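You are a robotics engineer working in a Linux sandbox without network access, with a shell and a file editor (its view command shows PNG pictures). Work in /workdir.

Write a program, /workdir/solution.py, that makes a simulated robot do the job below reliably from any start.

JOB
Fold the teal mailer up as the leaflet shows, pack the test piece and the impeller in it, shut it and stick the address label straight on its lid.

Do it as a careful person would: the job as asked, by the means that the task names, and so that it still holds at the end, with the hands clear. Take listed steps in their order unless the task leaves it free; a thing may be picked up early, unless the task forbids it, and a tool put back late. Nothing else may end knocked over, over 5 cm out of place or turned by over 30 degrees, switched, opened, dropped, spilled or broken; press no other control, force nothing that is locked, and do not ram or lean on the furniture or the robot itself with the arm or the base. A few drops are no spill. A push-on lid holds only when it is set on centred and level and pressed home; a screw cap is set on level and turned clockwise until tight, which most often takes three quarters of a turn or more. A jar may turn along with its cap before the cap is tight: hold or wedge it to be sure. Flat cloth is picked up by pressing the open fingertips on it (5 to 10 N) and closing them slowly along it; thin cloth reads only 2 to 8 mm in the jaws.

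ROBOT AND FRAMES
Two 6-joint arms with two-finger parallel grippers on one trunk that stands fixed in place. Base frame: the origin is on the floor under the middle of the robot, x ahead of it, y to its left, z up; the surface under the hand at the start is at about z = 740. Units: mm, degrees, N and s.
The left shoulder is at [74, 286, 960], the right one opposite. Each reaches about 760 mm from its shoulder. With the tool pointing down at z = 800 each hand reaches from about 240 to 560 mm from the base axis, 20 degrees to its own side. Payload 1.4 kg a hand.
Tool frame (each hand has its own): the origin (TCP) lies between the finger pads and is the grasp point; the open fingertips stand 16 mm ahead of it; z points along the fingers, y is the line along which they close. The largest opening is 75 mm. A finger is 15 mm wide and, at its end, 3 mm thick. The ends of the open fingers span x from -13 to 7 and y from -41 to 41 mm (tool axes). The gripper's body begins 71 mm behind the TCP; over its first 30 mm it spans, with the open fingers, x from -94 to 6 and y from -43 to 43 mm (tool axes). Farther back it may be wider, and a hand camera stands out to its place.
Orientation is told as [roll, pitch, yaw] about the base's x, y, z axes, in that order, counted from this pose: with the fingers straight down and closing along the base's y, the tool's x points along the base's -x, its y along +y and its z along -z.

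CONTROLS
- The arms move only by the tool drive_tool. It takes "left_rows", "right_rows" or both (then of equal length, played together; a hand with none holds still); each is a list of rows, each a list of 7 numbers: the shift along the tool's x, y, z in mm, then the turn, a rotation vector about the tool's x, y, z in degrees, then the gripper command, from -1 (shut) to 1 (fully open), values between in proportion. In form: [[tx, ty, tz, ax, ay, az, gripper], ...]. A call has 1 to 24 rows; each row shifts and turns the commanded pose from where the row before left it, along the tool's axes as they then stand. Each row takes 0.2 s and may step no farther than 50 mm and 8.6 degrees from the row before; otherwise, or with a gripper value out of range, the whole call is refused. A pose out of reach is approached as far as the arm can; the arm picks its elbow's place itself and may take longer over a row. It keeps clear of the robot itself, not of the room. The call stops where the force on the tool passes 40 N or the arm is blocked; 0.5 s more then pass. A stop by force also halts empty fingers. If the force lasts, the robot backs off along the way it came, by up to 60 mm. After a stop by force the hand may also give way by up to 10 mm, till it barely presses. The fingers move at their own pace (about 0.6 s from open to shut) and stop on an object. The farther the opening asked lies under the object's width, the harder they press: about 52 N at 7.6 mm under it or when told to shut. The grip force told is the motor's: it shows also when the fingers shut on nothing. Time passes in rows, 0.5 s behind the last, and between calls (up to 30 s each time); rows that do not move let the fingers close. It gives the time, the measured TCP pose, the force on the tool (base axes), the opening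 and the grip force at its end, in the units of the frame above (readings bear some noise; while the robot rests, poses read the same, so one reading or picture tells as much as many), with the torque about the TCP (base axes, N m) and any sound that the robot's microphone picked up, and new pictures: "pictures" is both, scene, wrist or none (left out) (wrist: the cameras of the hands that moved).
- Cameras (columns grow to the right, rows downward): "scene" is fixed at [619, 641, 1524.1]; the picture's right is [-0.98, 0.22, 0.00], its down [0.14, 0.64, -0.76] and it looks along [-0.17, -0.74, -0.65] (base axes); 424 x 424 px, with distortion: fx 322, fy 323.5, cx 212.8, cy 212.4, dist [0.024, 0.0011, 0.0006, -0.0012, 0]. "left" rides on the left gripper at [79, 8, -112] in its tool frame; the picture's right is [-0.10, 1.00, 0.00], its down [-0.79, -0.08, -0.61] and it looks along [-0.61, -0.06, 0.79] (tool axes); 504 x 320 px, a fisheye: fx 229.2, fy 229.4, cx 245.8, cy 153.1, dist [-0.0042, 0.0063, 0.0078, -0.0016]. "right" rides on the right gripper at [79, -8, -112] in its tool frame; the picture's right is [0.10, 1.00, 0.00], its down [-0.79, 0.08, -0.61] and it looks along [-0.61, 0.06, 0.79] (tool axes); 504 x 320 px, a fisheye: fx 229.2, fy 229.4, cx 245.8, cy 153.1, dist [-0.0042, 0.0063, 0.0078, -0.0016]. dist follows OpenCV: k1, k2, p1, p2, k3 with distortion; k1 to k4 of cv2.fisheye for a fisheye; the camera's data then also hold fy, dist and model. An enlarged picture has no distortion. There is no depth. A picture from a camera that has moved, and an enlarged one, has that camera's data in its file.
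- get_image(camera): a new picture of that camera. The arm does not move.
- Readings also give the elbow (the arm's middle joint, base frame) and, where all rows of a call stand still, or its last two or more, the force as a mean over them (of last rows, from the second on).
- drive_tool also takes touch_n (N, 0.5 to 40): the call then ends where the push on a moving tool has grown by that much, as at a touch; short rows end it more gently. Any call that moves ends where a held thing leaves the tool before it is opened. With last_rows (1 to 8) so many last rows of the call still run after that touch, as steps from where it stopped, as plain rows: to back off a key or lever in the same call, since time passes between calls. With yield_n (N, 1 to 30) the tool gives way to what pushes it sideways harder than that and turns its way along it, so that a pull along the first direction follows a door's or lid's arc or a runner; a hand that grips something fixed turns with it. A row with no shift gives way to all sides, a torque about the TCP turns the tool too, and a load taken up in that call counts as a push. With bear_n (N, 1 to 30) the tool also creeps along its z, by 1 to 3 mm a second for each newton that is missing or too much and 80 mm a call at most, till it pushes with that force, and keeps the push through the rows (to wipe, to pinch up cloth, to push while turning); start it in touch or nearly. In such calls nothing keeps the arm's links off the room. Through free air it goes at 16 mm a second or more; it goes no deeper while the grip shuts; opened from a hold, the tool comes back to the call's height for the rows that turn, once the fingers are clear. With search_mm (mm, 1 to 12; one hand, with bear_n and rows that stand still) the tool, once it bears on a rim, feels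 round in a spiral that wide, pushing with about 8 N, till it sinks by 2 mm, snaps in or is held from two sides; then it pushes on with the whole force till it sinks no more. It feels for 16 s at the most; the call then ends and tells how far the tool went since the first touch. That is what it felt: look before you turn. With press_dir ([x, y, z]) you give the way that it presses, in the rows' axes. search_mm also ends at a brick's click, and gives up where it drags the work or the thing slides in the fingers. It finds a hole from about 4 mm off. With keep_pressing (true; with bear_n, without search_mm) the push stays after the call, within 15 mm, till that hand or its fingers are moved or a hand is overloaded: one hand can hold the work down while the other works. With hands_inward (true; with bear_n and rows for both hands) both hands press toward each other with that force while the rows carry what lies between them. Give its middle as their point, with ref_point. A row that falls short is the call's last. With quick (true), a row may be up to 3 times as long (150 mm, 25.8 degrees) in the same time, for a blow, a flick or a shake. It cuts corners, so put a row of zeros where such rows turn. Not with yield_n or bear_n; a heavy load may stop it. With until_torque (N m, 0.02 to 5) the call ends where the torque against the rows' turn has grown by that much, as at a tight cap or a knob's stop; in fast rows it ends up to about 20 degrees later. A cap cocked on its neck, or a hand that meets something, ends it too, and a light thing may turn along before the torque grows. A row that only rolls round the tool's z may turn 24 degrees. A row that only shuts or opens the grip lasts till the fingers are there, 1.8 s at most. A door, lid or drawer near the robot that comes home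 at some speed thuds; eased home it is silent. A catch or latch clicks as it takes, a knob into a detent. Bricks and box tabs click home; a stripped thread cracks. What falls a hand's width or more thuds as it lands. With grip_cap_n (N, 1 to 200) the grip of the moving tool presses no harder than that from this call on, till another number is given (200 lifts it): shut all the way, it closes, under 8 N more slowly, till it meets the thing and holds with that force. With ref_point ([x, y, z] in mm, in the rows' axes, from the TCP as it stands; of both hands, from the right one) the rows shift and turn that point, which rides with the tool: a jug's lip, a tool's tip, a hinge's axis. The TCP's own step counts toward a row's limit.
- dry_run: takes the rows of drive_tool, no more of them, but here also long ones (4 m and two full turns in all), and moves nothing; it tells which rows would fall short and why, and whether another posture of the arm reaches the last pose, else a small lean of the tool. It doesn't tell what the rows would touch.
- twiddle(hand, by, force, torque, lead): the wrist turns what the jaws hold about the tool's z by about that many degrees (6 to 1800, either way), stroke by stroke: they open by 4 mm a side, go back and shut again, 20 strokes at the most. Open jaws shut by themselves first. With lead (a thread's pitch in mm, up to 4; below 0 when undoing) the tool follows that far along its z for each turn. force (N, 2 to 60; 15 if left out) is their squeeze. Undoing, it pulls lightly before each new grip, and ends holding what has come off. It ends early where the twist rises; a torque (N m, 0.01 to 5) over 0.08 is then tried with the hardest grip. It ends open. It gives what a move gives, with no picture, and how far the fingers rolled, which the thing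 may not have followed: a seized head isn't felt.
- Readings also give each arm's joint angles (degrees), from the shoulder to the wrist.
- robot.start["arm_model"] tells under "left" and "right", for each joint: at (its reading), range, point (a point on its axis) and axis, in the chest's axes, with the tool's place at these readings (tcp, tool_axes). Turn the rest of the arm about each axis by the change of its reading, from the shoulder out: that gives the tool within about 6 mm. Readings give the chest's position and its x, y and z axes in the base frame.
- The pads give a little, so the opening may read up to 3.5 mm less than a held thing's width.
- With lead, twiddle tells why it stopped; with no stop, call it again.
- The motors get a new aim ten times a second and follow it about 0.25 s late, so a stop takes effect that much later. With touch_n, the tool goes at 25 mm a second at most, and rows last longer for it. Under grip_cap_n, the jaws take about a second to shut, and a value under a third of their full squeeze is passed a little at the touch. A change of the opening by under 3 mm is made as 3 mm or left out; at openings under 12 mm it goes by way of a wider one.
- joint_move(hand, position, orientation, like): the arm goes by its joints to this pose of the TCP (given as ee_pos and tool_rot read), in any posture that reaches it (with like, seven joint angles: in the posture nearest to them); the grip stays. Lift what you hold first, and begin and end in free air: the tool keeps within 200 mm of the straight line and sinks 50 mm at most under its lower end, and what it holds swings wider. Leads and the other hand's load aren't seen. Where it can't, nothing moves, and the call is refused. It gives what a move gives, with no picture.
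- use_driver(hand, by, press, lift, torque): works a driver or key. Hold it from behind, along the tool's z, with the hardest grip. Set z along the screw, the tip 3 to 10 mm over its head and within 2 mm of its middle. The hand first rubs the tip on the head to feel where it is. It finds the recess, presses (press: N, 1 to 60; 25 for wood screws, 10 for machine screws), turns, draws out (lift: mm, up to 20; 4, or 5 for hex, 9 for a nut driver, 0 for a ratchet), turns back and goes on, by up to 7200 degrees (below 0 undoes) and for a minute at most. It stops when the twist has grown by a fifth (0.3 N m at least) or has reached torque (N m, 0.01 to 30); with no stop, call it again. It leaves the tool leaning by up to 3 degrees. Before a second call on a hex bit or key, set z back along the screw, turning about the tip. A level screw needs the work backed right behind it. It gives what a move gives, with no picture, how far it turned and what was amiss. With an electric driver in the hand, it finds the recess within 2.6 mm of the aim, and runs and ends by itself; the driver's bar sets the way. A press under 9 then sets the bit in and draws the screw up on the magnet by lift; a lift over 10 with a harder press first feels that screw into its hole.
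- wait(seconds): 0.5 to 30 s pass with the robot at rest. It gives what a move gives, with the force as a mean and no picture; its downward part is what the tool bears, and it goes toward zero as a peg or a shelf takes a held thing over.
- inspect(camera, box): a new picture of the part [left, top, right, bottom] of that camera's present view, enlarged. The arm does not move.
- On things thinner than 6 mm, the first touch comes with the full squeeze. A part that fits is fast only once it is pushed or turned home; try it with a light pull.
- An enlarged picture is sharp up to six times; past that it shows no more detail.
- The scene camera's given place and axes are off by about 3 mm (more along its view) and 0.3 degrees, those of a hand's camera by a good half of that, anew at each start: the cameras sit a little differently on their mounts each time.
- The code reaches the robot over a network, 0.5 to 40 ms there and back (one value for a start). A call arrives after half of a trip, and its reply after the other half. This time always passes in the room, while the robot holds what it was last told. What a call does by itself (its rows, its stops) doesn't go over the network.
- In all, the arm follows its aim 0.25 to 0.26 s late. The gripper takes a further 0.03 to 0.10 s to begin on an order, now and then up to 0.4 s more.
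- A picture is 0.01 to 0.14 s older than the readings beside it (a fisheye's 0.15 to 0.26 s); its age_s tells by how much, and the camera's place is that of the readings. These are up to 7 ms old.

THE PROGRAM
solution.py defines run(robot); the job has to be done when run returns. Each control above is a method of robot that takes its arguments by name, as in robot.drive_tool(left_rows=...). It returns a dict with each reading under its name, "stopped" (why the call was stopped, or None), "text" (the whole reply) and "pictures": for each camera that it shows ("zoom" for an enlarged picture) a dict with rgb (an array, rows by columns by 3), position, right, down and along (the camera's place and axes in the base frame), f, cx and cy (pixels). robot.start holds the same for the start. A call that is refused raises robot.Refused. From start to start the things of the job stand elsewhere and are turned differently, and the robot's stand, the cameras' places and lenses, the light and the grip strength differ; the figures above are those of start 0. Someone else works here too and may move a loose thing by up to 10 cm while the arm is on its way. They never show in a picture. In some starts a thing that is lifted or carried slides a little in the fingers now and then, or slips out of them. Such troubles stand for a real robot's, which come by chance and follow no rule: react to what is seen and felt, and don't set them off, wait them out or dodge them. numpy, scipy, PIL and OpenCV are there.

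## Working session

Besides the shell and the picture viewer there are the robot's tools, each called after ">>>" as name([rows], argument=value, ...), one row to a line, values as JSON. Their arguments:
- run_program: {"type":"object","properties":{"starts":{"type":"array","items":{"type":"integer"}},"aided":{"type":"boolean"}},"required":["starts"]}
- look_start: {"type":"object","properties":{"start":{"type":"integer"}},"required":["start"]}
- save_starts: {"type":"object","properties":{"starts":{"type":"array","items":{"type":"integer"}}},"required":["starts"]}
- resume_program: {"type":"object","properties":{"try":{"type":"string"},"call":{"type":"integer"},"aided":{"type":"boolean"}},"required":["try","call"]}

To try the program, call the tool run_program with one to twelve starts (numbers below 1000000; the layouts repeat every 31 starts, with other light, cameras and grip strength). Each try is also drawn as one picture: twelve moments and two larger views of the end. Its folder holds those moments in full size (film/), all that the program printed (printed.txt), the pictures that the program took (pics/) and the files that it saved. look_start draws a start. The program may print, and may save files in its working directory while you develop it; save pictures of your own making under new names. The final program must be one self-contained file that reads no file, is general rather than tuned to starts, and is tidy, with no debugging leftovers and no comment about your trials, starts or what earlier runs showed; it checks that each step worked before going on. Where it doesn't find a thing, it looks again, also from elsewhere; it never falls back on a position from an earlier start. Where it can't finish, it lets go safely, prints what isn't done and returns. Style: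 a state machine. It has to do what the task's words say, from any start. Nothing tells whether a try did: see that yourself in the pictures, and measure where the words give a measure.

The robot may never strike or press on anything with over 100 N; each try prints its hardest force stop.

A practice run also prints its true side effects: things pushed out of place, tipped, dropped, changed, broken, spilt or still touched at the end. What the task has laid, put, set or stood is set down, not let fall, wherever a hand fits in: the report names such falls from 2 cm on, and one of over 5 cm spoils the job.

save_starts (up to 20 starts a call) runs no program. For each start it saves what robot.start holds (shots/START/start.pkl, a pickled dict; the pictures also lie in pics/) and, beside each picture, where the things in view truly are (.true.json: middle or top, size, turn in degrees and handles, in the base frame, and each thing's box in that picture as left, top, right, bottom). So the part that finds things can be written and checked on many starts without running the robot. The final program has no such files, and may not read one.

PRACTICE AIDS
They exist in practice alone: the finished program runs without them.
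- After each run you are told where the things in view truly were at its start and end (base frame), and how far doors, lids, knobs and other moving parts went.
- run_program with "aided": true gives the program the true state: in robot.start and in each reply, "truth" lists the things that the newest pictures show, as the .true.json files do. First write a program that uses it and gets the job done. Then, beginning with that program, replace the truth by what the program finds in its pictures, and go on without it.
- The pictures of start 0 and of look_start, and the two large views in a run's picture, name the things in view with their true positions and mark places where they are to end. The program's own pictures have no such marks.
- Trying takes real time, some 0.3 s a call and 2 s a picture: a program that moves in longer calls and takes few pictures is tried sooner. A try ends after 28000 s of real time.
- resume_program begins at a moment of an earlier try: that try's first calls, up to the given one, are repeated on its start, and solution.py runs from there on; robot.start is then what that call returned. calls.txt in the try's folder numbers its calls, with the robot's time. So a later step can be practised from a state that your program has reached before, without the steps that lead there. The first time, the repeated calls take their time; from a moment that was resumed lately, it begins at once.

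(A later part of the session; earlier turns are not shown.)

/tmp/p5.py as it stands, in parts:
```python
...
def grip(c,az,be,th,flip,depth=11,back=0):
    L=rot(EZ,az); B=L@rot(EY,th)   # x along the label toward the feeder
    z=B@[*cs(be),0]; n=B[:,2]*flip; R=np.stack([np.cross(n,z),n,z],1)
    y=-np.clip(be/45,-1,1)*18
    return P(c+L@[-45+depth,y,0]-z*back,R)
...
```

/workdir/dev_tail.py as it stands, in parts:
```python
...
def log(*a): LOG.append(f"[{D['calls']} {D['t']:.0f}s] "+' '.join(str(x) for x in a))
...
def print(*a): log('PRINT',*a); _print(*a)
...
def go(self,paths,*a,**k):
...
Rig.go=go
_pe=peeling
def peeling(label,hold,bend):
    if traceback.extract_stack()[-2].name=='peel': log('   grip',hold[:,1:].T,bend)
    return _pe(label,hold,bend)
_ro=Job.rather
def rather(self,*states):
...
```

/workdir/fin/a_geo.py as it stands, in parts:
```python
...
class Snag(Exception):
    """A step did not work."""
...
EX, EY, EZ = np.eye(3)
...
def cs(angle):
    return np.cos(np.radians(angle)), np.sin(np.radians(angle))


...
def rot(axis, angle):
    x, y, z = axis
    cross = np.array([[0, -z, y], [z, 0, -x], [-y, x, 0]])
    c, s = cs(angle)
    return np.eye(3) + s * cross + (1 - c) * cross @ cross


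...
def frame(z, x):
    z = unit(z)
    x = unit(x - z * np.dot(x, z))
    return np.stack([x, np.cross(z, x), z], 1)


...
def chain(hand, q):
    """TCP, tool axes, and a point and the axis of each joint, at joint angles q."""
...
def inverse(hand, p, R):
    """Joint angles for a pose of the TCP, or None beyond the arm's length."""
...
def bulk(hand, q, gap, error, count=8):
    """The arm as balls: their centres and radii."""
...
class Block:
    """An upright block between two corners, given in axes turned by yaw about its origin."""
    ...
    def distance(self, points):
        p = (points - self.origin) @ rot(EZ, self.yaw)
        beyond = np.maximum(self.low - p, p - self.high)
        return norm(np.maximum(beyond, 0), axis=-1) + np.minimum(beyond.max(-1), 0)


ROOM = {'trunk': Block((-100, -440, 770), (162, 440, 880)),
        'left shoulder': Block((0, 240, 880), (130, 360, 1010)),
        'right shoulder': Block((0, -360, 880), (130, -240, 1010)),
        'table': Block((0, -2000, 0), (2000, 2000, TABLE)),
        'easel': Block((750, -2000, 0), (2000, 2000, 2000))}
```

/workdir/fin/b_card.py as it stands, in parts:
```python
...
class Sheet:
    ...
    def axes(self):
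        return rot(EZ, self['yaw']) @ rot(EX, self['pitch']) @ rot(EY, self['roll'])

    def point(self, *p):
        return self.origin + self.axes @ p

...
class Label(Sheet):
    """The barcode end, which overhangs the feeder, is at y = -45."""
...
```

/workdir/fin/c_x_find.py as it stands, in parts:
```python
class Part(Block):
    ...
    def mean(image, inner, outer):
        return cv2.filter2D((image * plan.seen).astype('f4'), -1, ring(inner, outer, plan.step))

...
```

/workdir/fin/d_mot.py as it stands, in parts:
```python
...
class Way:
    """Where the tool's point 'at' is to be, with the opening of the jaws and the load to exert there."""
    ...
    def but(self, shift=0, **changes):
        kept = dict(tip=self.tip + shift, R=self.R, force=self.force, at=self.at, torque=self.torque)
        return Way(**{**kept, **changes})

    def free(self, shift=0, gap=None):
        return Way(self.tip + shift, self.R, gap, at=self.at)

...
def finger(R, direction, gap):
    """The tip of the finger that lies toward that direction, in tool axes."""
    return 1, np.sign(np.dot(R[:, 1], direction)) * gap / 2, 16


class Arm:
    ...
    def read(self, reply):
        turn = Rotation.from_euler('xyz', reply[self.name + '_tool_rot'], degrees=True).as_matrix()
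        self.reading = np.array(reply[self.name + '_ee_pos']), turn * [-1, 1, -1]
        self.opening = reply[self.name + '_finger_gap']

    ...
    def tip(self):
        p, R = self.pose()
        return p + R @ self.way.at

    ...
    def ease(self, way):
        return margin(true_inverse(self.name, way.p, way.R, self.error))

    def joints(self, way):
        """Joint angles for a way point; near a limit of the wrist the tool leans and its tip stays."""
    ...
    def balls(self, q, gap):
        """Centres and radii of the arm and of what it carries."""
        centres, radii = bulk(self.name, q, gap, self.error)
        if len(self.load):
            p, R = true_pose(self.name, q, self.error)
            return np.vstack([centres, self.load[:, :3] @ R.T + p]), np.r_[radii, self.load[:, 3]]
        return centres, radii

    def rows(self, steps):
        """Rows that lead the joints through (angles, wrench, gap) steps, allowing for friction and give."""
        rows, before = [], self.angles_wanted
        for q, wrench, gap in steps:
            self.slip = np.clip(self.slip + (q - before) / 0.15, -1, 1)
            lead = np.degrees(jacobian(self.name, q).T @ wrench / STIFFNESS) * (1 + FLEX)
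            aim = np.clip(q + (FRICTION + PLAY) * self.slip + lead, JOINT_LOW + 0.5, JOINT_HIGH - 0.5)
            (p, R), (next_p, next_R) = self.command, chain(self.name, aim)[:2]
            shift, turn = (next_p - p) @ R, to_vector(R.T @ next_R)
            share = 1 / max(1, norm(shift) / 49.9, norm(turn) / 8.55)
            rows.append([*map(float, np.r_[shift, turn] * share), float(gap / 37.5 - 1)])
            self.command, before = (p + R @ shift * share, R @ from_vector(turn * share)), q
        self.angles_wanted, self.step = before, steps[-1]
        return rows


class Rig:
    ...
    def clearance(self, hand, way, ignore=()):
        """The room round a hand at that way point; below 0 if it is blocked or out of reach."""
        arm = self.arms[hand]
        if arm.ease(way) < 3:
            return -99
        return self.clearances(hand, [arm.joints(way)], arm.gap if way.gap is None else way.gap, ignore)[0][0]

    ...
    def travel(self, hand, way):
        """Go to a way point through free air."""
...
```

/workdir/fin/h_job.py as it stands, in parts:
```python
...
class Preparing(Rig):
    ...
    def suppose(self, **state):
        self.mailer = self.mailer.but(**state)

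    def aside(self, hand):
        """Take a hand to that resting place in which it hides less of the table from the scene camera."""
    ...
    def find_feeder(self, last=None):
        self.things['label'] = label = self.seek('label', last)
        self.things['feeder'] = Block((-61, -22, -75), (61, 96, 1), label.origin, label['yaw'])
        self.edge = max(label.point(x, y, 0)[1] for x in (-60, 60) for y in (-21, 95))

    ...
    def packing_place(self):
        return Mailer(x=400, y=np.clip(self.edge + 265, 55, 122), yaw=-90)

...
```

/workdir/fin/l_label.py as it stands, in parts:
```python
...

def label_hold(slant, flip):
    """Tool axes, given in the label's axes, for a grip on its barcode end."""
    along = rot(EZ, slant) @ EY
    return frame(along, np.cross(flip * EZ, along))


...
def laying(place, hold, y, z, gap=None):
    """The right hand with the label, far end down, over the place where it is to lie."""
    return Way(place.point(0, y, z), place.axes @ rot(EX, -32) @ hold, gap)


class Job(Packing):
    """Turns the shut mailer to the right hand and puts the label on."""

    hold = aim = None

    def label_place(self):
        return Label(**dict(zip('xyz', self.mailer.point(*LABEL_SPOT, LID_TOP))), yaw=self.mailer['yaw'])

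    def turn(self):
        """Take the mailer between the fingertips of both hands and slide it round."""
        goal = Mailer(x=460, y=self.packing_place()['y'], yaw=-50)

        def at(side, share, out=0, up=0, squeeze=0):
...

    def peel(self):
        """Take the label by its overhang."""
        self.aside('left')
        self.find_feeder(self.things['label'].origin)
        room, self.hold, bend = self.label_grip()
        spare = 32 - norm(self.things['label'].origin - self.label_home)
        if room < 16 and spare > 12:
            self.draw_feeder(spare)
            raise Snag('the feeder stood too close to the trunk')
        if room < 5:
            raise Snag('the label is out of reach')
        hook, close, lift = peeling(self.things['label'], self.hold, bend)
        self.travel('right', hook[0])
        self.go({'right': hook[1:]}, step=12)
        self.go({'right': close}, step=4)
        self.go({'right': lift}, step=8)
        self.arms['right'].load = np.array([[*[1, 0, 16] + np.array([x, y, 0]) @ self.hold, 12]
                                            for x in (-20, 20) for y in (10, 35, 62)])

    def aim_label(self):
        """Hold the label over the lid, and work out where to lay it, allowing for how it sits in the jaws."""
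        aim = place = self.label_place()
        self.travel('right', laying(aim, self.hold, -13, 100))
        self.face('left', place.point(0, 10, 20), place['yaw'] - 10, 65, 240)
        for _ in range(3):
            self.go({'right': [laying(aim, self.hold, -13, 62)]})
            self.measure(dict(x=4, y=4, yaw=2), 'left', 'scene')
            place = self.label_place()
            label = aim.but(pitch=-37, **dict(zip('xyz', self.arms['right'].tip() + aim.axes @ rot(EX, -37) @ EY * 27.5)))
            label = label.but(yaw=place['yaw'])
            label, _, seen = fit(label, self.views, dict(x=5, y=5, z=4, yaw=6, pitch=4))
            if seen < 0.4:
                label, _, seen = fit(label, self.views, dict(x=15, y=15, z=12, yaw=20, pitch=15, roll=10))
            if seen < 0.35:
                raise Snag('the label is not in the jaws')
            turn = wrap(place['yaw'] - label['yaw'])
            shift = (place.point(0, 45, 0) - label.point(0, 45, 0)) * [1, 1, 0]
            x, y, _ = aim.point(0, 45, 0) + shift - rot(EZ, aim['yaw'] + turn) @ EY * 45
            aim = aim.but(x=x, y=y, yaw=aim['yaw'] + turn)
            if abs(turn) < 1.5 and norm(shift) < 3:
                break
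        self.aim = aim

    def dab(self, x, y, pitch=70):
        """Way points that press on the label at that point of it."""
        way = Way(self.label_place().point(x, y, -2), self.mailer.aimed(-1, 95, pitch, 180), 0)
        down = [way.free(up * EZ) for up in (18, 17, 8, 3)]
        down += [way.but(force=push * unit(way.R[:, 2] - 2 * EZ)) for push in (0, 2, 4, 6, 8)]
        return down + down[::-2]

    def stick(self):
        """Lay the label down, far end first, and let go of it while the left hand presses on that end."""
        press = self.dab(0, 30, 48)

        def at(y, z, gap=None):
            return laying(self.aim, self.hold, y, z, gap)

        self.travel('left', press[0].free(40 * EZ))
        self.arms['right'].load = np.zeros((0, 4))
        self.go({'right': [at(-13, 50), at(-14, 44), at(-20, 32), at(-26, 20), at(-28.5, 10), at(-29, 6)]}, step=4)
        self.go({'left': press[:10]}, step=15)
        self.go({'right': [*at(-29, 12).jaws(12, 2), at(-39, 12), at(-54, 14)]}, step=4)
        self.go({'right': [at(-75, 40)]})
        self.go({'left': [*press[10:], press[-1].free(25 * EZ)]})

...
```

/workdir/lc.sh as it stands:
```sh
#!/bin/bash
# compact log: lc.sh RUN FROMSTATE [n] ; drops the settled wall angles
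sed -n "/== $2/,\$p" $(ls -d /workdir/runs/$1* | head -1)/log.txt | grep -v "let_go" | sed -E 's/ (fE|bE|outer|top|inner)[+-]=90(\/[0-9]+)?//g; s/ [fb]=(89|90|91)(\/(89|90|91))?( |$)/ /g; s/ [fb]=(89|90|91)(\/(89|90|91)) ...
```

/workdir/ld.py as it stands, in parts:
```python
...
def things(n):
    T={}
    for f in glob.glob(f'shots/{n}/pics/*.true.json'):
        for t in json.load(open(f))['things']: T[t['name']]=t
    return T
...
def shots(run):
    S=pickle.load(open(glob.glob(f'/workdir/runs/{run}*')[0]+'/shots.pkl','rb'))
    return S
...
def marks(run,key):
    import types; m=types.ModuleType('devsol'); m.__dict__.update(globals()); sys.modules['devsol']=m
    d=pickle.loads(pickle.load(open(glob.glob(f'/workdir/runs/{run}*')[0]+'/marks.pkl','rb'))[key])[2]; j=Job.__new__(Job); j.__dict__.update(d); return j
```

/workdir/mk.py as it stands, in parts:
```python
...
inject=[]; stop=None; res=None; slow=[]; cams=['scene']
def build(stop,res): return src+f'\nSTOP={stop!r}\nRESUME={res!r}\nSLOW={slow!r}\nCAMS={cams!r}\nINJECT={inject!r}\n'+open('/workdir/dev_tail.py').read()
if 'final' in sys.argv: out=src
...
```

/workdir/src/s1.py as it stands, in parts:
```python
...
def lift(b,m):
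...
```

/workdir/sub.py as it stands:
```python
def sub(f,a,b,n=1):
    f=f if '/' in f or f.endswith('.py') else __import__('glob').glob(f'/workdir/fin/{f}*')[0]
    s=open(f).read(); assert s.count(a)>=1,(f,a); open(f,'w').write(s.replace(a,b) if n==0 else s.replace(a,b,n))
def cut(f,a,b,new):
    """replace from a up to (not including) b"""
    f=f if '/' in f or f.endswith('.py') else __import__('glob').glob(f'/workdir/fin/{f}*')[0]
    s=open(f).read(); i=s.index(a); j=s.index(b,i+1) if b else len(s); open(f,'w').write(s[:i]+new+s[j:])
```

>>> resume_program(try="094_start97", call=608, aided=true)

```text
start 97: the program ran to its end; ended at 1480 s after 94 calls; force stops 0; side effects: none; picture: runs/098_start97/film.png
truly, at the start (base frame, mm): teal mailer middle [378.0, -60.0, 741.0], turned -115.0 degrees; test piece middle [211.0, 80.0, 749.0], turned -151.0 degrees; teal mailer inside top [382.0, -62.0, 743.0], turned -115.0 degrees; impeller middle [397.0, 356.0, 749.0], turned 45.0 degrees; address label middle [232.0, -335.0, 815.0], turned -112.0 degrees; teal mailer right outer wall middle [325.0, -173.0, 741.0], turned to -0.0 degrees (shut 90.0, open 0.0); teal mailer right front ear middle [251.0, -127.0, 741.0], turned to -0.0 degrees (shut 90.0, open 0.0); teal mailer right wall top middle [310.0, -205.0, 741.0], turned to 0.0 degrees (shut 90.0, open 0.0); teal mailer right inner wall middle [295.0, -236.0, 741.0], turned to 0.0 degrees (shut 90.0, open 0.0); teal mailer front wall middle [299.0, -23.0, 741.0], turned to 0.0 degrees (shut 90.0, open 0.0); teal mailer right back ear middle [407.0, -201.0, 741.0], turned to 0.0 degrees (shut 90.0, open 0.0); teal mailer back wall middle [458.0, -98.0, 741.0], turned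 to -0.0 degrees (shut 90.0, open 0.0); teal mailer left front ear middle [349.0, 81.0, 741.0], turned to -0.0 degrees (shut 90.0, open 0.0); label feeder middle [267.0, -349.0, 777.0], turned -112.0 degrees; teal mailer right lid wing middle [491.0, -230.0, 741.0], turned to 0.0 degrees (shut 90.0, open 0.0); teal mailer left outer wall middle [432.0, 53.0, 741.0], turned to -0.0 degrees (shut 90.0, open 0.0)
truly, at the end (base frame, mm): address label middle [232.0, -335.0, 815.0], turned -112.0 degrees; label feeder middle [267.0, -349.0, 777.0], turned -112.0 degrees
truly, parts that move: teal mailer right outer wall turns from 90 (shut) to 0 (open) degrees: -0 at the start, -0 to 89.6 on the way, 89.6 at the end; teal mailer right front ear turns from 90 (shut) to 0 (open) degrees: -0 at the start, -0 to -0 on the way, -0 at the end; teal mailer right wall top turns from 90 (shut) to 0 (open) degrees: 0 at the start, 0 to 81.3 on the way, 81.3 at the end; teal mailer right inner wall turns from 90 (shut) to 0 (open) degrees: 0 at the start, 0 to 98 on the way, 98 at the end; teal mailer front wall turns from 90 (shut) to 0 (open) degrees: 0 at the start, 0 to 89.4 on the way, 89.4 at the end; teal mailer right back ear turns from 90 (shut) to 0 (open) degrees: 0 at the start, 0 to 0 on the way, 0 at the end; teal mailer back wall turns from 90 (shut) to 0 (open) degrees: -0 at the start, -0 to 90.9 on the way, 90.9 at the end; teal mailer left front ear turns from 90 (shut) to 0 (open) degrees: -0 at the start, -0 to -0 on the way, -0 at the end
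Trying to peel the label off: the feeder stood too close to the trunk
Trying to peel the label off: the feeder stood too close to the trunk
Trying to peel the label off: the feeder stood too close to the trunk
Trying to peel the label off: the feeder stood too close to the trunk
Trying to peel the label off: the feeder stood too close to the trunk
Trying to peel the label off: the feeder stood too close to the trunk
Not done: peel the label off, bring the label over the lid, lay the label on the lid, press the label on straight
```

```bash
cd /workdir && W=170 ./lc.sh 098_start97 peel 40
```

```text
== peel
seek label [227.3 -334.2 815. ] err [-4.7 0.8] yaw -112 -112.0
draw_feeder:2015 r tip [281.1 -346.7 120.7] err [-1.5 -1.2 0.7] push [0.5 0.1 -0.9] gap 0.0
end cpu 4 f=87/89 b=86 lid=90 flap=90/88 fE+=93 bE+=92 wing+=90 fE-=92 bE-=88 wing-=90
PRINT Trying to peel the label off: the feeder stood too close to the trunk
== peel
seek label [227.5 -334. 815. ] err [-4.5 1. ] yaw -112 -112.0
draw_feeder:2015 r tip [278.8 -346.6 118.6] err [-3.9 -1.3 -1.4] push [0.4 -0.2 0.5] gap 0.0
end cpu 4 f=87/89 b=86 lid=90/92 flap=90/88 fE+=93 bE+=92 wing+=90 fE-=92 bE-=88 wing-=90
PRINT Trying to peel the label off: the feeder stood too close to the trunk
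== peel
seek label [227.7 -334. 815. ] err [-4.3 1. ] yaw -112 -112.0
draw_feeder:2015 r tip [278.7 -346.2 120.3] err [-4.2 -1.4 0.3] push [0.9 -0.2 -1.4] gap 0.0
end cpu 5 f=87/89 b=86 lid=90 flap=90/88 fE+=93 bE+=92 wing+=90 fE-=92 bE-=88 wing-=90
PRINT Trying to peel the label off: the feeder stood too close to the trunk
== peel
seek label [227.9 -334.3 815. ] err [-4.1 0.7] yaw -112 -112.0
draw_feeder:2015 r tip [279.7 -345.7 117.1] err [-3.6 -1.1 -2.9] push [0.1 -1.1 4.4] gap 0.0
end cpu 5 f=87/89 b=86 lid=90 flap=90/88 fE+=93 bE+=92 wing+=90 fE-=92 bE-=88 wing-=90
PRINT Trying to peel the label off: the feeder stood too close to the trunk
== peel
seek label [227.4 -334.1 815. ] err [-4.6 0.9] yaw -112 -112.0
draw_feeder:2015 r tip [278.9 -348. 117.1] err [-3.8 -2.7 -2.9] push [-0.2 -0. 2.1] gap 0.0
end cpu 5 f=87/89 b=86 lid=90 flap=90/88 fE+=93 bE+=92 wing+=90 fE-=92 bE-=88 wing-=90
PRINT Trying to peel the label off: the feeder stood too close to the trunk
== peel
seek label [227.3 -334. 815. ] err [-4.7 1. ] yaw -112 -112.0
draw_feeder:2015 r tip [278.5 -347.4 117.2] err [-3.8 -2. -2.8] push [-0.2 -0.3 2.1] gap 0.0
end cpu 5 f=87/89 b=86 lid=90 flap=90/88 fE+=93 bE+=92 wing+=90 fE-=92 bE-=88 wing-=90
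PRINT Trying to peel the label off: the feeder stood too close to the trunk
PRINT Not done: peel the label off, bring the label over the lid, lay the label on the lid, press the label on straight
```

```bash
cd /workdir && ls runs/093_start104; python3 - <<'EOF'
exec(open('/workdir/ld.py').read())
last=None
for s in shots('093_start104'):
    t=s['truth'].get('label feeder')
    if t and (t['centre'],t['yaw'])!=last: last=(t['centre'],t['yaw']); print(s['state'],s['call'],t)
EOF
```

```text
calls.txt
film
film.png
joints.pkl
log.txt
marks.pkl
pics
printed.txt
shots.pkl
solution.py
calibrate 3 {'name': 'label feeder', 'centre': [468.0, -277.0, 777.0], 'size': [120.0, 118.0, 75.0], 'yaw': -125.0, 'tilt': 0, 'foot_top_z': [740.0, 815.0]}
rethink 550 {'name': 'label feeder', 'centre': [468.0, -277.0, 777.0], 'size': [120.0, 118.0, 75.0], 'yaw': -126.0, 'tilt': 0, 'foot_top_z': [740.0, 815.0]}
rethink 580 {'name': 'label feeder', 'centre': [470.0, -278.0, 777.0], 'size': [120.0, 118.0, 75.0], 'yaw': -127.0, 'tilt': 0, 'foot_top_z': [740.0, 815.0]}
rethink 604 {'name': 'label feeder', 'centre': [471.0, -283.0, 777.0], 'size': [120.0, 118.0, 75.0], 'yaw': -125.0, 'tilt': 0, 'foot_top_z': [740.0, 815.0]}
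```

```bash
cd /workdir && cp fin_bak_0/*.py fin/ && cat > lab34.py <<'EOF'
exec(open('/workdir/ld.py').read())
j=marks('095_start97','turn'); arm=j.arms['right']; label=j.things['label']; print(label.origin,label['yaw'],arm.error)
M={(-45,-1,72):(8.5,-3.5,-9.5),(-45,-1,80):(2.5,-6.5,-9.5),(-30,-1,72):(11.5,5.5,-9.5),(-30,-1,80):(2.5,-6.5,-12.5),(-15,-1,80):(-.5,-9.5,-15.5),(0,-1,80):(-.5,-6.5,-15.5)}
B=[]
for (s,f,b),ms in M.items():
    hook,_,_=peeling(label,label_hold(s,f),b)
    for w,m in zip((hook[1],hook[2],hook[1].free(30*EZ,75)),ms):
        p,R=chain('right',arm.joints(w.free(40*EX)))[:2]; q=inverse('right',p+(m-40)*EX,R); B.append(bulk('right',q,75,np.zeros(18),16))
res=[]
for X in range(150,180,2):
    for Z in range(840,890,2):
        blk=Block((-100,-440,770),(X,440,Z)); d=np.array([(blk.distance(c)-r)[16:].min() for c,r in B]); res.append((d.std(),X,Z,d.mean(),d.round()))
for r in sorted(res,key=lambda r:r[0])[:4]: print(r)
EOF
python3 lab34.py
```

```text
[ 228.7 -334.2  815. ] -111.94137978002057 [-0.3  0.8  0.4  4.7 -1.9 -2.1 18.7  1.2 -4.3 -0.5 -1.1 -0.2 -0.8  0.7 -1.9  0.1 -0.1 -0. ]
(np.float64(3.2718744381754514), 176, 854, np.float64(-8.417972802189), array([ -6.,  -7., -15.,  -6.,  -5., -14.,  -4.,  -4., -11.,  -7.,  -6., -14.,  -9.,  -9., -11., -10.,  -7.,  -6.]))
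(np.float64(3.2718744381754514), 178, 856, np.float64(-10.417972802189), array([ -8.,  -9., -17.,  -8.,  -7., -16.,  -6.,  -6., -13.,  -9.,  -8., -16., -11., -11., -13., -12.,  -9.,  -8.]))
(np.float64(3.277268936706398), 174, 852, np.float64(-6.413561551341243), array([ -4.,  -5., -13.,  -4.,  -3., -12.,  -2.,  -2.,  -9.,  -5.,  -4., -12.,  -7.,  -7.,  -9.,  -8.,  -5.,  -4.]))
(np.float64(3.28485932267742), 176, 850, np.float64(-7.073951142722843), array([ -5.,  -7., -14.,  -5.,  -5., -14.,  -3.,  -3., -10.,  -6.,  -6., -11.,  -8.,  -8.,  -7.,  -8.,  -5.,  -2.]))
```

```bash
cd /workdir && cat > lab35.py <<'EOF'
exec(open('/workdir/ld.py').read())
j=marks('095_start97','peel'); arm=j.arms['right']; arm.error*=0
j.arms['left'].reading=j.arms['left'].command=chain('left',np.array([-58.6, 6.7, 101.9, 63.5, 88.8, 1.9]))[:2]
label=Label(x=230,y=-334,z=815,yaw=-112); j.things['label']=label
j.things['feeder']=Block((-61, -22, -75), (61, 96, 1), label.origin, label['yaw'])
place=j.label_place()
def cl(w,n):
    if arm.ease(w)<3: return 'x'
    c,r=arm.balls(arm.joints(w),w.gap); d=j.things[n].distance(c)-r; d[:8]=999; return f'{d.min():.0f}({d.argmin()//8})'
for slant,flip,bend in itertools.product((-45,-60,-75,-90), (1, -1), (15,30,45, 55, 65)):
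    hold=label_hold(slant,flip); hook,_,lift=peeling(label,hold,bend)
    ways=(*hook, *lift[::4], laying(place, hold, -13, 65), laying(place, hold, -60, 14))
    e=[round(arm.ease(w)) for w in ways]
    if max(e[:3])>0: print(slant,flip,bend,e,'trunk',cl(hook[1],'trunk'),cl(hook[2],'trunk'),'feeder',cl(hook[2],'feeder'),'table',cl(hook[2],'table'))
EOF
python3 lab35.py
```

```text
-45 1 15 [10, 11, 10, 8, 4, 1, -4] trunk -84(4) -85(4) feeder 17(12) table 17(4)
-45 -1 15 [8, 20, 22, 21, 8, 23, 22] trunk -41(5) -42(9) feeder 12(11) table 2(4)
-45 -1 30 [15, 28, 32, 31, 16, 23, 22] trunk -26(5) -19(5) feeder 14(13) table 30(11)
-45 -1 45 [19, 34, 36, 35, 19, 23, 22] trunk -14(8) -3(8) feeder 14(13) table 29(11)
-45 -1 55 [20, 35, 37, 36, 19, 23, 22] trunk -4(10) 6(10) feeder 12(13) table 30(11)
-45 -1 65 [20, 35, 39, 35, 18, 23, 22] trunk 2(10) 12(10) feeder 9(13) table 32(11)
-60 1 15 [4, 11, 10, 9, 0, -34, -45] trunk -73(4) -62(5) feeder 16(12) table 8(4)
-60 -1 15 [1, 10, 12, 9, -4, -99, 14] trunk -33(9) -46(9) feeder -1(11) table -12(4)
-60 -1 30 [6, 17, 19, 16, 3, -99, 14] trunk -6(9) -19(9) feeder 1(11) table 4(4)
-60 -1 45 [10, 21, 23, 21, 7, -99, 14] trunk 5(8) 5(9) feeder 3(13) table 8(11)
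-60 -1 55 [11, 22, 25, 22, 8, -99, 14] trunk 8(10) 18(10) feeder 1(13) table 5(11)
-60 -1 65 [11, 23, 25, 22, 7, -99, 14] trunk 12(10) 22(10) feeder -3(13) table 5(11)
-75 1 15 [-2, 8, 9, 6, -8, -99, -99] trunk -59(7) -55(7) feeder 15(12) table -2(4)
-75 -1 15 [-6, 1, 2, -2, -14, -99, -99] trunk x x feeder x table x
-75 -1 30 [-3, 5, 6, 3, -9, -99, -99] trunk -14(9) -15(9) feeder -9(11) table -23(4)
-75 -1 45 [0, 8, 8, 6, -6, -99, -99] trunk 8(9) 11(9) feeder -9(13) table -22(4)
-75 -1 55 [1, 9, 10, 8, -5, -99, -99] trunk 12(10) 22(10) feeder -9(13) table -21(4)
-75 -1 65 [1, 9, 10, 9, -4, -99, -99] trunk 12(10) 23(10) feeder -14(13) table -20(4)
-90 1 15 [-8, 0, 1, -3, -16, -99, -99] trunk x x feeder x table x
```

```bash
cd /workdir && cat > e1.py <<'EOF'
exec(open('/workdir/sub.py').read())
cut('l_', "def label_hold(", "class Job(", '''class LabelGrip:
    """A grip on the label's barcode end, x off its middle line and turned by slant; bend is how far that end is bent up."""

    def __init__(self, x, slant, flip, bend):
        along = rot(EZ, slant) @ EY
        self.x, self.bend, self.axes = x, bend, frame(along, np.cross(flip * EZ, along))
        self.drawback = abs(x) / 5 + abs(slant) / 15 + abs(bend - 53) / 3

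    def peeling(self, label):
        """Way points that hook a finger under the overhang, that shut the jaws on it, and that peel the label off."""
        R, (c, s) = label.axes @ rot(EX, -self.bend) @ self.axes, cs(self.bend)
        wide = min(29 / c, 75)

        def at(y, z, gap, spread=1):
            return Way(label.point(spread * self.x, y, z), R, gap, at=finger(R, -EZ, gap))

        return ([at(-52, 60, wide, 2.6), at(-53, 0, wide, 2.6), at(-42, -13, wide)],
                [at(-35, -11, wide), at(-32, -4, wide), at(-29, 3, wide),
                 *(at(-19.5 - 9 * c, 9 * s, gap) for gap in [*np.linspace(wide, 13, 7), 0, 0, 0])],
                [at(-19, 18, 0), at(-12, 32, 0), at(0, 55, 0), at(3, 75, 0), at(3, 95, 0)])

    def laying(self, place, y, z, gap=None):
        """The right hand with the label, far end down, over the place where it is to lie."""
        return Way(place.point(self.x, y, z), place.axes @ rot(EX, -32) @ self.axes, gap)

    def load(self):
        return np.array([[*[1, 0, 16] + np.array([x - self.x, y, 0]) @ self.axes, 12] for x in (-20, 20) for y in (10, 35, 62)])


''')
sub('l_', "    hold = aim = None\n", "    grip = aim = None\n")
cut('l_', "    def peel(self):", "    def aim_label(self):", '''    def peel(self):
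        """Take the label by its overhang, in the grip that best suits both the feeder and the lid."""
        arm, place = self.arms['right'], self.label_place()
        self.aside('left')
        self.find_feeder(self.things['label'].origin)
        label = self.things['label']

        def merit(grip):
            hook, _, lift = grip.peeling(label)
            room = min(min(arm.ease(way) + 10, self.clearance('right', way, ('feeder', 'label', 'mailer')))
                       for way in (*hook, *lift[::4], grip.laying(place, -13, 65), grip.laying(place, -60, 14)))
            return min(room, 22) - grip.drawback

        choices = itertools.product((0, -16, 16), range(-45, 46, 15), (1, -1), (45, 55, 65))
        self.grip = max(itertools.starmap(LabelGrip, choices), key=merit)
        if merit(self.grip) < -5:
            raise Snag('the label is out of reach')
        hook, close, lift = self.grip.peeling(label)
        self.travel('right', hook[0])
        self.go({'right': hook[1:]}, step=12)
        self.go({'right': close}, step=4)
        self.go({'right': lift}, step=8)
        arm.load = self.grip.load()

''')
sub('l_', "laying(aim, self.hold, -13, 100)", "self.grip.laying(aim, -13, 100)")
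sub('l_', "laying(aim, self.hold, -13, 62)", "self.grip.laying(aim, -13, 62)")
sub('l_', """            label = aim.but(pitch=-37, **dict(zip('xyz', self.arms['right'].tip() + aim.axes @ rot(EX, -37) @ EY * 27.5)))
            label = label.but(yaw=place['yaw'])
""", """            middle = self.arms['right'].tip() + aim.axes @ rot(EX, -37) @ [-self.grip.x, 27.5, 0]
            label = place.but(pitch=-37, **dict(zip('xyz', middle)))
""")
sub('l_', """        press = self.dab(0, 30, 48)

        def at(y, z, gap=None):
            return laying(self.aim, self.hold, y, z, gap)

""", """        press, at = self.dab(0, 30, 48), functools.partial(self.grip.laying, self.aim)
""")
cut('dev_tail.py', "_pe=peeling", "_ro=Job.rather", """_ld=LabelGrip.load
def load(self): log('   grip',self.x,self.axes[:,1:].T.ravel(),self.bend); return _ld(self)
LabelGrip.load=load
""")
EOF
python3 e1.py && cat > lab32.py <<'EOF'
exec(open('/workdir/ld.py').read())
L=pickle.load(open('labels.pkl','rb'))
j=marks('095_start97','peel'); arm=j.arms['right']
j.arms['left'].reading=j.arms['left'].command=chain('left',np.array([-58.6, 6.7, 101.9, 63.5, 88.8, 1.9]))[:2]
arm.error*=0
for k in ([int(a) for a in sys.argv[1:]] or sorted(L)):
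    c,yaw=L[k]; label=Label(x=c[0]-3,y=c[1],z=815,yaw=yaw); j.things['label']=label
    j.things['feeder']=Block((-61, -22, -75), (61, 96, 1), label.origin, label['yaw'])
    j.edge=max(label.point(x, y, 0)[1] for x in (-60, 60) for y in (-21, 95))
    j.suppose(x=465,y=j.packing_place()['y'],yaw=-57); place=j.label_place()
    out=[]; t=time.time()
    for ch in itertools.product((0,-16,16),range(-45, 46, 15), (1, -1), (45, 55, 65)):
        g=LabelGrip(*ch); hook,close,lift=g.peeling(label)
        ways=(*hook, *lift[::4], g.laying(place, -13, 65), g.laying(place, -60, 14))
        e=[arm.ease(w) for w in ways]; r=[j.clearance('right',w,('feeder','label','mailer')) for w in ways]
        room=min(min(e)+10,min(r)); out.append((min(room,22)-g.drawback,ch,np.round(e).astype(int),np.round(r).astype(int),[round(j.clearance('right',w,('label','mailer','trunk','right shoulder'))) for w in close[:4]]))
    out.sort(key=lambda o:-o[0])
    for o in out[:3 if len(sys.argv)>1 else 1]: print(k,c[:2],yaw,'merit %.1f'%o[0],*o[1:],round(time.time()-t))
EOF
python3 lab32.py 4 9 2 25 29 17
```

```text
4 [232.0, -335.0] -112.0 merit 6.5 (-16, -45, -1, 65) [15 28 36 32 16 23 22] [26 17 17 20 66 97 46] [12, 9, 6, 2] 6
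4 [232.0, -335.0] -112.0 merit -1.2 (-16, -45, -1, 55) [15 28 36 33 17 23 22] [19 11  6  8 42 97 46] [12, 9, 6, 3] 6
4 [232.0, -335.0] -112.0 merit -2.4 (-16, -30, -1, 65) [25 36 30 30 25 38 36] [ 24   7   7  12  53 103  41] [13, 10, 7, 4] 6
9 [248.0, -429.0] -93.0 merit 13.5 (16, 30, 1, 55) [19 31 39 35 21 37 38] [ 33  32  19  34  65 115  64] [13, 10, 7, 4] 5
9 [248.0, -429.0] -93.0 merit 12.8 (16, 30, 1, 65) [18 30 38 34 18 37 38] [ 33  32  22  38  82 115  64] [13, 10, 7, 4] 5
9 [248.0, -429.0] -93.0 merit 9.5 (16, 30, 1, 45) [17 29 38 36 22 37 38] [ 32  32  17  31  56 115  64] [12, 9, 6, 4] 5
2 [278.0, -428.0] -115.0 merit 19.3 (0, -30, -1, 55) [23 16 16 18 30 39 37] [ 35  31  41  43  73 106  45] [13, 10, 7, 4] 7
2 [278.0, -428.0] -115.0 merit 18.3 (0, -45, -1, 55) [33 29 30 31 34 24 23] [44 39 30 51 81 97 46] [12, 9, 6, 3] 7
2 [278.0, -428.0] -115.0 merit 18.0 (0, 0, -1, 65) [25 13 13 14 32 36 37] [ 47  22  26  30  79 115  51] [14, 11, 8, 6] 7
25 [392.0, -359.0] -114.0 merit 21.3 (0, 0, 1, 55) [19 15 16 18 21 27 27] [ 75  41  46  53 112 127  76] [14, 11, 8, 6] 9
25 [392.0, -359.0] -114.0 merit 21.3 (0, 0, -1, 55) [32 24 24 26 40 36 37] [105  72  59  87 138 115  51] [14, 11, 8, 6] 9
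25 [392.0, -359.0] -114.0 merit 20.3 (0, -15, -1, 55) [41 34 35 37 49 41 42] [123  71  58  89 158 108  45] [13, 10, 7, 5] 9
29 [313.0, -268.0] -112.0 merit 21.3 (0, 0, -1, 55) [29 20 19 21 34 36 37] [ 40  38  40  46  73 116  52] [14, 11, 8, 6] 7
29 [313.0, -268.0] -112.0 merit 20.3 (0, -15, -1, 55) [41 34 33 35 41 41 43] [ 45  43  53  55  81 108  45] [13, 10, 7, 5] 7
29 [313.0, -268.0] -112.0 merit 19.3 (0, -30, -1, 55) [26 40 44 41 26 39 37] [ 57  53  56  66  94 107  46] [13, 10, 7, 4] 7
17 [424.0, -313.0] -98.0 merit 21.3 (0, 0, 1, 55) [30 22 23 25 29 27 27] [100  69  59  82 134 127  76] [14, 11, 8, 6] 9
17 [424.0, -313.0] -98.0 merit 21.3 (0, 0, -1, 55) [33 25 26 28 43 36 37] [109  72  59  90 143 115  51] [14, 11, 8, 6] 9
17 [424.0, -313.0] -98.0 merit 20.3 (0, -15, 1, 55) [19 19 19 19 20 23 22] [107  71  58  88 141 126  64] [13, 10, 7, 5] 9
```

```bash
cd /workdir && python3 mk.py 094_start97:turn
```

```text
resume 094_start97 call 608
2296 lines
```

>>> resume_program(try="094_start97", call=608, aided=true)

```text
start 97: the program ran to its end; ended at 1474 s after 106 calls; force stops 0; side effects: none; picture: runs/099_start97/film.png
truly, at the start (base frame, mm): teal mailer middle [378.0, -60.0, 741.0], turned -115.0 degrees; test piece middle [211.0, 80.0, 749.0], turned -151.0 degrees; teal mailer inside top [382.0, -62.0, 743.0], turned -115.0 degrees; impeller middle [397.0, 356.0, 749.0], turned 45.0 degrees; address label middle [232.0, -335.0, 815.0], turned -112.0 degrees; teal mailer right outer wall middle [325.0, -173.0, 741.0], turned to -0.0 degrees (shut 90.0, open 0.0); teal mailer right front ear middle [251.0, -127.0, 741.0], turned to -0.0 degrees (shut 90.0, open 0.0); teal mailer right wall top middle [310.0, -205.0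, 741.0], turned to 0.0 degrees (shut 90.0, open 0.0); teal mailer right inner wall middle [295.0, -236.0, 741.0], turned to 0.0 degrees (shut 90.0, open 0.0); teal mailer front wall middle [299.0, -23.0, 741.0], turned to 0.0 degrees (shut 90.0, open 0.0); teal mailer right back ear middle [407.0, -201.0, 741.0], turned to 0.0 degrees (shut 90.0, open 0.0); teal mailer back wall middle [458.0, -98.0, 741.0], turned to -0.0 degrees (shut 90.0, open 0.0); teal mailer left front ear middle [349.0, 81.0, 741.0], turned to -0.0 degrees (shut 90.0, open 0.0); label feeder middle [267.0, -349.0, 777.0], turned -112.0 degrees; teal mailer right lid wing middle [491.0, -230.0, 741.0], turned to 0.0 degrees (shut 90.0, open 0.0); teal mailer left outer wall middle [432.0, 53.0, 741.0], turned to -0.0 degrees (shut 90.0, open 0.0)
truly, at the end (base frame, mm): address label middle [232.0, -335.0, 815.0], turned -112.0 degrees; label feeder middle [267.0, -349.0, 777.0], turned -112.0 degrees
truly, parts that move: teal mailer right outer wall turns from 90 (shut) to 0 (open) degrees: -0 at the start, -0 to 89.6 on the way, 89.6 at the end; teal mailer right front ear turns from 90 (shut) to 0 (open) degrees: -0 at the start, -0 to -0 on the way, -0 at the end; teal mailer right wall top turns from 90 (shut) to 0 (open) degrees: 0 at the start, 0 to 81.3 on the way, 81.3 at the end; teal mailer right inner wall turns from 90 (shut) to 0 (open) degrees: 0 at the start, 0 to 98 on the way, 98 at the end; teal mailer front wall turns from 90 (shut) to 0 (open) degrees: 0 at the start, 0 to 89.4 on the way, 89.4 at the end; teal mailer right back ear turns from 90 (shut) to 0 (open) degrees: 0 at the start, 0 to 0 on the way, 0 at the end; teal mailer back wall turns from 90 (shut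) to 0 (open) degrees: -0 at the start, -0 to 90.9 on the way, 90.9 at the end; teal mailer left front ear turns from 90 (shut) to 0 (open) degrees: -0 at the start, -0 to -0 on the way, -0 at the end
Trying to peel the label off: row 4 (row 4: the arm would meet the robot's body; short by 13.0 mm and 0.0 degrees)
Trying to peel the label off: row 3 (row 3: the arm would meet the robot's body; short by 3.0 mm and 0.0 degrees)
Trying to peel the label off: row 4 (row 4: the arm would meet the robot's body; short by 13.0 mm and 0.0 degrees)
Trying to peel the label off: row 3 (row 3: the arm would meet the robot's body; short by 3.0 mm and 0.0 degrees)
Trying to peel the label off: row 3 (row 3: the arm would meet the robot's body; short by 3.0 mm and 0.0 degrees)
Trying to peel the label off: row 3 (row 3: the arm would meet the robot's body; short by 3.0 mm and 0.0 degrees)
Not done: peel the label off, bring the label over the lid, lay the label on the lid, press the label on straight
```

```bash
cd /workdir && W=190 ./lc.sh 099_start97 peel 60 | grep -v "^smooth\|^fit"
```

```text
== peel
seek label [227.9 -334.1 815. ] err [-4.1 0.9] yaw -112 -112.0
SHORT ["row 4 (row 4: the arm would meet the robot's body; short by 13.0 mm and 0.0 degrees)"]
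regain play
stopped at {'left': array([-58.6, 6.9, 101.8, 63.5, 88.6, 2.1]), 'right': array([47. , 24.5, 129.6, 60.7, 124. , 2.1])}
peel:2018 r tip [168.9 -368.5 125.2] err [0. 0. 0.] push [0. 0. 0.] gap 68.7
end cpu 7 f=87/89 b=86 lid=90/92 flap=90/88 fE+=93 bE+=92 wing+=90 fE-=92 bE-=88 wing-=90
PRINT Trying to peel the label off: row 4 (row 4: the arm would meet the robot's body; short by 13.0 mm and 0.0 degrees)
== peel
seek label [227.8 -334. 815. ] err [-4.2 1. ] yaw -112 -112.0
SHORT ["row 3 (row 3: the arm would meet the robot's body; short by 3.0 mm and 0.0 degrees)"]
regain play
stopped at {'left': array([-58.6, 7.3, 102.7, 63.4, 88.9, 1.6]), 'right': array([47.2, 24.7, 129.2, 61.2, 123.9, 2.6])}
peel:2018 r tip [167.8 -367.8 126. ] err [0. 0. 0.] push [0. 0. 0.] gap 69.0
end cpu 8 f=87/89 b=86 lid=90/92 flap=90/88 fE+=93 bE+=92 wing+=90 fE-=92 bE-=88 wing-=90/103
PRINT Trying to peel the label off: row 3 (row 3: the arm would meet the robot's body; short by 3.0 mm and 0.0 degrees)
== peel
seek label [227.6 -334.2 815. ] err [-4.4 0.8] yaw -112 -112.0
SHORT ["row 4 (row 4: the arm would meet the robot's body; short by 13.0 mm and 0.0 degrees)"]
regain play
stopped at {'left': array([-58.7, 7.3, 102.5, 63.6, 88.9, 2.1]), 'right': array([47.3, 24.4, 129.8, 60.8, 123.8, 2.6])}
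peel:2018 r tip [167.9 -369.7 125.2] err [0. 0. 0.] push [0. 0. 0.] gap 68.4
end cpu 7 f=87/89 b=86 lid=90/92 flap=90/88 fE+=93 bE+=92 wing+=90 fE-=92 bE-=88 wing-=90
PRINT Trying to peel the label off: row 4 (row 4: the arm would meet the robot's body; short by 13.0 mm and 0.0 degrees)
== peel
seek label [227.9 -334. 815. ] err [-4.1 1. ] yaw -112 -112.0
SHORT ["row 3 (row 3: the arm would meet the robot's body; short by 3.0 mm and 0.0 degrees)"]
regain play
stopped at {'left': array([-58.8, 8. , 102.4, 63.2, 88.9, 1.3]), 'right': array([47.5, 24.7, 129.4, 60.9, 123.9, 2.6])}
peel:2018 r tip [167.2 -367.7 125.4] err [0. 0. 0.] push [0. 0. 0.] gap 68.4
end cpu 8 f=87/89 b=86 lid=90/92 flap=90/88 fE+=93 bE+=92 wing+=90 fE-=92 bE-=88 wing-=90/103
PRINT Trying to peel the label off: row 3 (row 3: the arm would meet the robot's body; short by 3.0 mm and 0.0 degrees)
== peel
seek label [227.9 -334. 815. ] err [-4.1 1. ] yaw -112 -112.0
SHORT ["row 3 (row 3: the arm would meet the robot's body; short by 3.0 mm and 0.0 degrees)"]
regain play
stopped at {'left': array([-58.4, 7.5, 102. , 63.9, 89.1, 2.2]), 'right': array([47.2, 24.6, 129.8, 60.5, 124. , 2.5])}
peel:2018 r tip [168.5 -369. 124.4] err [0. 0. 0.] push [0. 0. 0.] gap 69.0
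end cpu 8 f=87/89 b=86 lid=90/92 flap=90/88 fE+=93 bE+=92 wing+=90 fE-=92 bE-=88 wing-=90
PRINT Trying to peel the label off: row 3 (row 3: the arm would meet the robot's body; short by 3.0 mm and 0.0 degrees)
== peel
seek label [227.7 -334.4 815. ] err [-4.3 0.6] yaw -112 -112.0
SHORT ["row 3 (row 3: the arm would meet the robot's body; short by 3.0 mm and 0.0 degrees)"]
regain play
stopped at {'left': array([-59.1, 7.3, 102.2, 63.9, 89.1, 1.4]), 'right': array([47.1, 24.2, 129.9, 60.7, 123.9, 2.3])}
peel:2018 r tip [168.9 -369.6 125.6] err [0. 0. 0.] push [0. 0. 0.] gap 68.7
end cpu 7 f=87/89 b=86 lid=90/92 flap=90/88 fE+=93 bE+=92 wing+=90 fE-=92 bE-=88 wing-=90
PRINT Trying to peel the label off: row 3 (row 3: the arm would meet the robot's body; short by 3.0 mm and 0.0 degrees)
PRINT Not done: peel the label off, bring the label over the lid, lay the label on the lid, press the label on straight
```

```bash
cd /workdir && cat > lab33.py <<'EOF'
exec(open('/workdir/ld.py').read())
for q in ([47.2, 24.6, 129.8, 60.5, 124, 2.5],[39.1, 15.8, 138. , 57.6, 124.2, -9.8]):
    q=np.array(q); c,r=bulk('right',q,69,np.zeros(18)); print('tcp',chain('right',q)[0])
    for n in ('trunk','right shoulder'):
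        d=(ROOM[n].distance(c)-r).reshape(-1,8); print(n,d.min(1).round())
    for k in (7,8,9,10,11,12,13): print(k,c[8*k].round(),c[8*k+7].round())
j=marks('099_start97','peel_1'); g=j.grip; print(g.x,g.bend,g.axes)
arm=j.arms['right']
for w in g.peeling(j.things['label'])[0]: print(w.tip,arm.joints(w),j.clearance('right',w,('feeder','label','mailer')))
EOF
python3 lab33.py
```

```text
tcp [ 216.7 -265.3  855.5]
trunk [ 49. 129. 102.  86.  67.  56.  50.  68.  18.  74.   6.  24.  81.  84.]
right shoulder [-81. 137. 160. 153. 155. 117. 100. 145.  63.  16.  48.  77. 113. 117.]
7 [ 293. -166.  877.] [ 235. -140.  842.]
8 [ 250. -225.  924.] [ 180. -198.  892.]
9 [ 171. -214.  962.] [ 155. -238.  994.]
10 [ 186. -265.  830.] [ 171. -210.  871.]
11 [ 189. -261.  827.] [ 223. -148.  812.]
12 [ 246. -291.  866.] [ 249. -244.  918.]
13 [ 249. -288.  863.] [ 315. -189.  867.]
tcp [ 207.3 -308.7  866.3]
trunk [ 49. 143. 116.  99.  77.  63.  49.  56.  28.  91.   0.  12.  72.  76.]
right shoulder [-81. 110. 123. 117. 123.  86.  77. 107.  41.  22.  30.  58. 105. 108.]
7 [ 285. -209.  882.] [ 223. -183.  854.]
8 [ 247. -270.  932.] [ 174. -242.  908.]
9 [ 173. -261.  979.] [ 161. -286. 1012.]
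10 [ 174. -308.  844.] [ 163. -254.  888.]
11 [ 177. -304.  841.] [ 208. -190.  825.]
12 [ 237. -334.  873.] [ 246. -289.  926.]
13 [ 241. -331.  870.] [ 306. -231.  869.]
-16 65 [[ 0.7  0.   0.7]
 [-0.7  0.   0.7]
 [ 0.  -1.   0. ]]
[ 195.  -276.2  875. ] [ 46.7  18.3 127.5  68.4 124.    1.9] 24.183740372542776
[ 194.  -275.9  815. ] [ 47.2  29.4 130.3  54.8 123.6   2.4] 14.996747849359878
[ 194.8 -303.7  802. ] [ 42.2  29.1 136.   46.9 126.8  -2.3] 15.755513762512038
```

```bash
cd /workdir && cat > lab36.py <<'EOF'
exec(open('/workdir/ld.py').read())
j=marks('099_start97','peel_1'); arm=j.arms['right']; label=j.things['label']; place=j.label_place()
def nom(w):
    c,r=bulk('right',arm.joints(w),w.gap,np.zeros(18)); return round((ROOM['trunk'].distance(c)-r)[8:].min())
for x,slant,bend in itertools.product((-16,-22),(-30,-45,-52),(65,72)):
    g=LabelGrip(x,slant,-1,bend); hook,close,lift=g.peeling(label)
    print(x,slant,bend,'nom',[nom(w) for w in (*hook,*close[:4])],'feeder',[round(j.clearance('right',w,('label','mailer','trunk','right shoulder'))) for w in (hook[2],*close[:4],close[-1])],[round(arm.ease(w)) for w in (*hook,lift[-1],g.laying(place,-13,65),g.laying(place,-60,14))])
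EOF
python3 lab36.py
```

```text
-16 -30 65 nom [18, -1, 1, 8, 11, 14, 19] feeder [13, 13, 10, 7, 4, 4] [27, 33, 27, 27, 33, 31]
-16 -30 72 nom [21, 6, 8, 14, 17, 20, 27] feeder [7, 9, 10, 7, 5, 5] [27, 35, 30, 25, 33, 31]
-16 -45 65 nom [17, 7, 9, 16, 19, 22, 27] feeder [10, 12, 9, 6, 2, 2] [20, 33, 39, 19, 20, 20]
-16 -45 72 nom [20, 12, 14, 21, 24, 26, 33] feeder [3, 5, 10, 7, 2, 2] [20, 33, 41, 18, 20, 20]
-16 -52 65 nom [17, 11, 12, 19, 22, 25, 31] feeder [6, 8, 9, 6, 1, -2] [16, 28, 35, 15, 16, 17]
-16 -52 72 nom [20, 15, 17, 23, 26, 29, 36] feeder [-1, 1, 7, 7, 1, -3] [16, 28, 35, 15, 16, 17]
-22 -30 65 nom [22, 5, 3, 10, 13, 16, 21] feeder [13, 13, 10, 7, 4, 4] [26, 37, 29, 26, 32, 30]
-22 -30 72 nom [26, 11, 10, 16, 19, 22, 29] feeder [7, 9, 10, 7, 5, 5] [26, 39, 31, 25, 32, 30]
-22 -45 65 nom [22, 13, 11, 18, 21, 24, 29] feeder [10, 12, 9, 6, 2, 2] [18, 31, 40, 19, 20, 20]
-22 -45 72 nom [25, 18, 16, 23, 26, 28, 35] feeder [3, 5, 10, 7, 2, 2] [18, 31, 40, 18, 20, 20]
-22 -52 65 nom [22, 16, 14, 21, 24, 27, 33] feeder [6, 8, 9, 6, 1, -2] [13, 25, 34, 15, 16, 17]
-22 -52 72 nom [25, 20, 19, 25, 28, 31, 38] feeder [-1, 1, 8, 7, 1, -3] [14, 25, 34, 14, 16, 17]
```

```bash
cd /workdir && cat > e1.py <<'EOF'
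exec(open('/workdir/sub.py').read())
sub('l_', "(0, -16, 16), range(-45, 46, 15), (1, -1), (45, 55, 65))", "(0, -20, 20), range(-45, 46, 15), (1, -1), (45, 55, 63, 70))")
sub('l_', "abs(bend - 53) / 3", "abs(bend - 53) / 4")
sub('l_', """            return min(room, 22) - grip.drawback
""", """            return min(room, 22, *map(arm.leeway, hook * int(room > 0))) - grip.drawback
""")
sub('d_', """    def rows(self, steps):""", """    def leeway(self, way):
        \"\"\"How far a way point is from where the robot, going by its own readings, keeps the arm off the trunk.\"\"\"
        centres, radii = bulk(self.name, self.joints(way), way.gap, np.zeros(18))
        return np.min(ROOM['trunk'].distance(centres) - radii) - 6

    def rows(self, steps):""")
sub('l_', "if merit(self.grip) < -5:", "if merit(self.grip) < -12:")
EOF
python3 e1.py && python3 mk.py 094_start97:turn
```

```text
resume 094_start97 call 608
2301 lines
```

>>> resume_program(try="094_start97", call=608, aided=true)

```text
start 97: the program ran to its end; ended at 1527 s after 102 calls; force stops 0; side effects: none; picture: runs/100_start97/film.png
truly, at the start (base frame, mm): teal mailer middle [378.0, -60.0, 741.0], turned -115.0 degrees; test piece middle [211.0, 80.0, 749.0], turned -151.0 degrees; teal mailer inside top [382.0, -62.0, 743.0], turned -115.0 degrees; impeller middle [397.0, 356.0, 749.0], turned 45.0 degrees; address label middle [232.0, -335.0, 815.0], turned -112.0 degrees; teal mailer right outer wall middle [325.0, -173.0, 741.0], turned to -0.0 degrees (shut 90.0, open 0.0); teal mailer right front ear middle [251.0, -127.0, 741.0], turned to -0.0 degrees (shut 90.0, open 0.0); teal mailer right wall top middle [310.0, -205.0, 741.0], turned to 0.0 degrees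 (shut 90.0, open 0.0); teal mailer right inner wall middle [295.0, -236.0, 741.0], turned to 0.0 degrees (shut 90.0, open 0.0); teal mailer front wall middle [299.0, -23.0, 741.0], turned to 0.0 degrees (shut 90.0, open 0.0); teal mailer right back ear middle [407.0, -201.0, 741.0], turned to 0.0 degrees (shut 90.0, open 0.0); teal mailer back wall middle [458.0, -98.0, 741.0], turned to -0.0 degrees (shut 90.0, open 0.0); teal mailer left front ear middle [349.0, 81.0, 741.0], turned to -0.0 degrees (shut 90.0, open 0.0); label feeder middle [267.0, -349.0, 777.0], turned -112.0 degrees; teal mailer right lid wing middle [491.0, -230.0, 741.0], turned to 0.0 degrees (shut 90.0, open 0.0); teal mailer left outer wall middle [432.0, 53.0, 741.0], turned to -0.0 degrees (shut 90.0, open 0.0)
truly, at the end (base frame, mm): address label middle [468.0, 27.0, 804.0], turned -57.0 degrees; label feeder middle [267.0, -349.0, 777.0], turned -112.0 degrees
truly, parts that move: teal mailer right outer wall turns from 90 (shut) to 0 (open) degrees: -0 at the start, -0 to 89.6 on the way, 89.6 at the end; teal mailer right front ear turns from 90 (shut) to 0 (open) degrees: -0 at the start, -0 to -0 on the way, -0 at the end; teal mailer right wall top turns from 90 (shut) to 0 (open) degrees: 0 at the start, 0 to 81.3 on the way, 81.3 at the end; teal mailer right inner wall turns from 90 (shut) to 0 (open) degrees: 0 at the start, 0 to 98 on the way, 98 at the end; teal mailer front wall turns from 90 (shut) to 0 (open) degrees: 0 at the start, 0 to 89.4 on the way, 89.4 at the end; teal mailer right back ear turns from 90 (shut) to 0 (open) degrees: 0 at the start, 0 to 0 on the way, 0 at the end; teal mailer back wall turns from 90 (shut) to 0 (open) degrees: -0 at the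 start, -0 to 91.1 on the way, 91 at the end; teal mailer left front ear turns from 90 (shut) to 0 (open) degrees: -0 at the start, -0 to -0 on the way, -0 at the end
Trying to peel the label off: row 5 (row 5: the arm would meet the robot's body; short by 9.0 mm and 0.0 degrees)
Trying to bring the label over the lid: the label is not in the jaws
```

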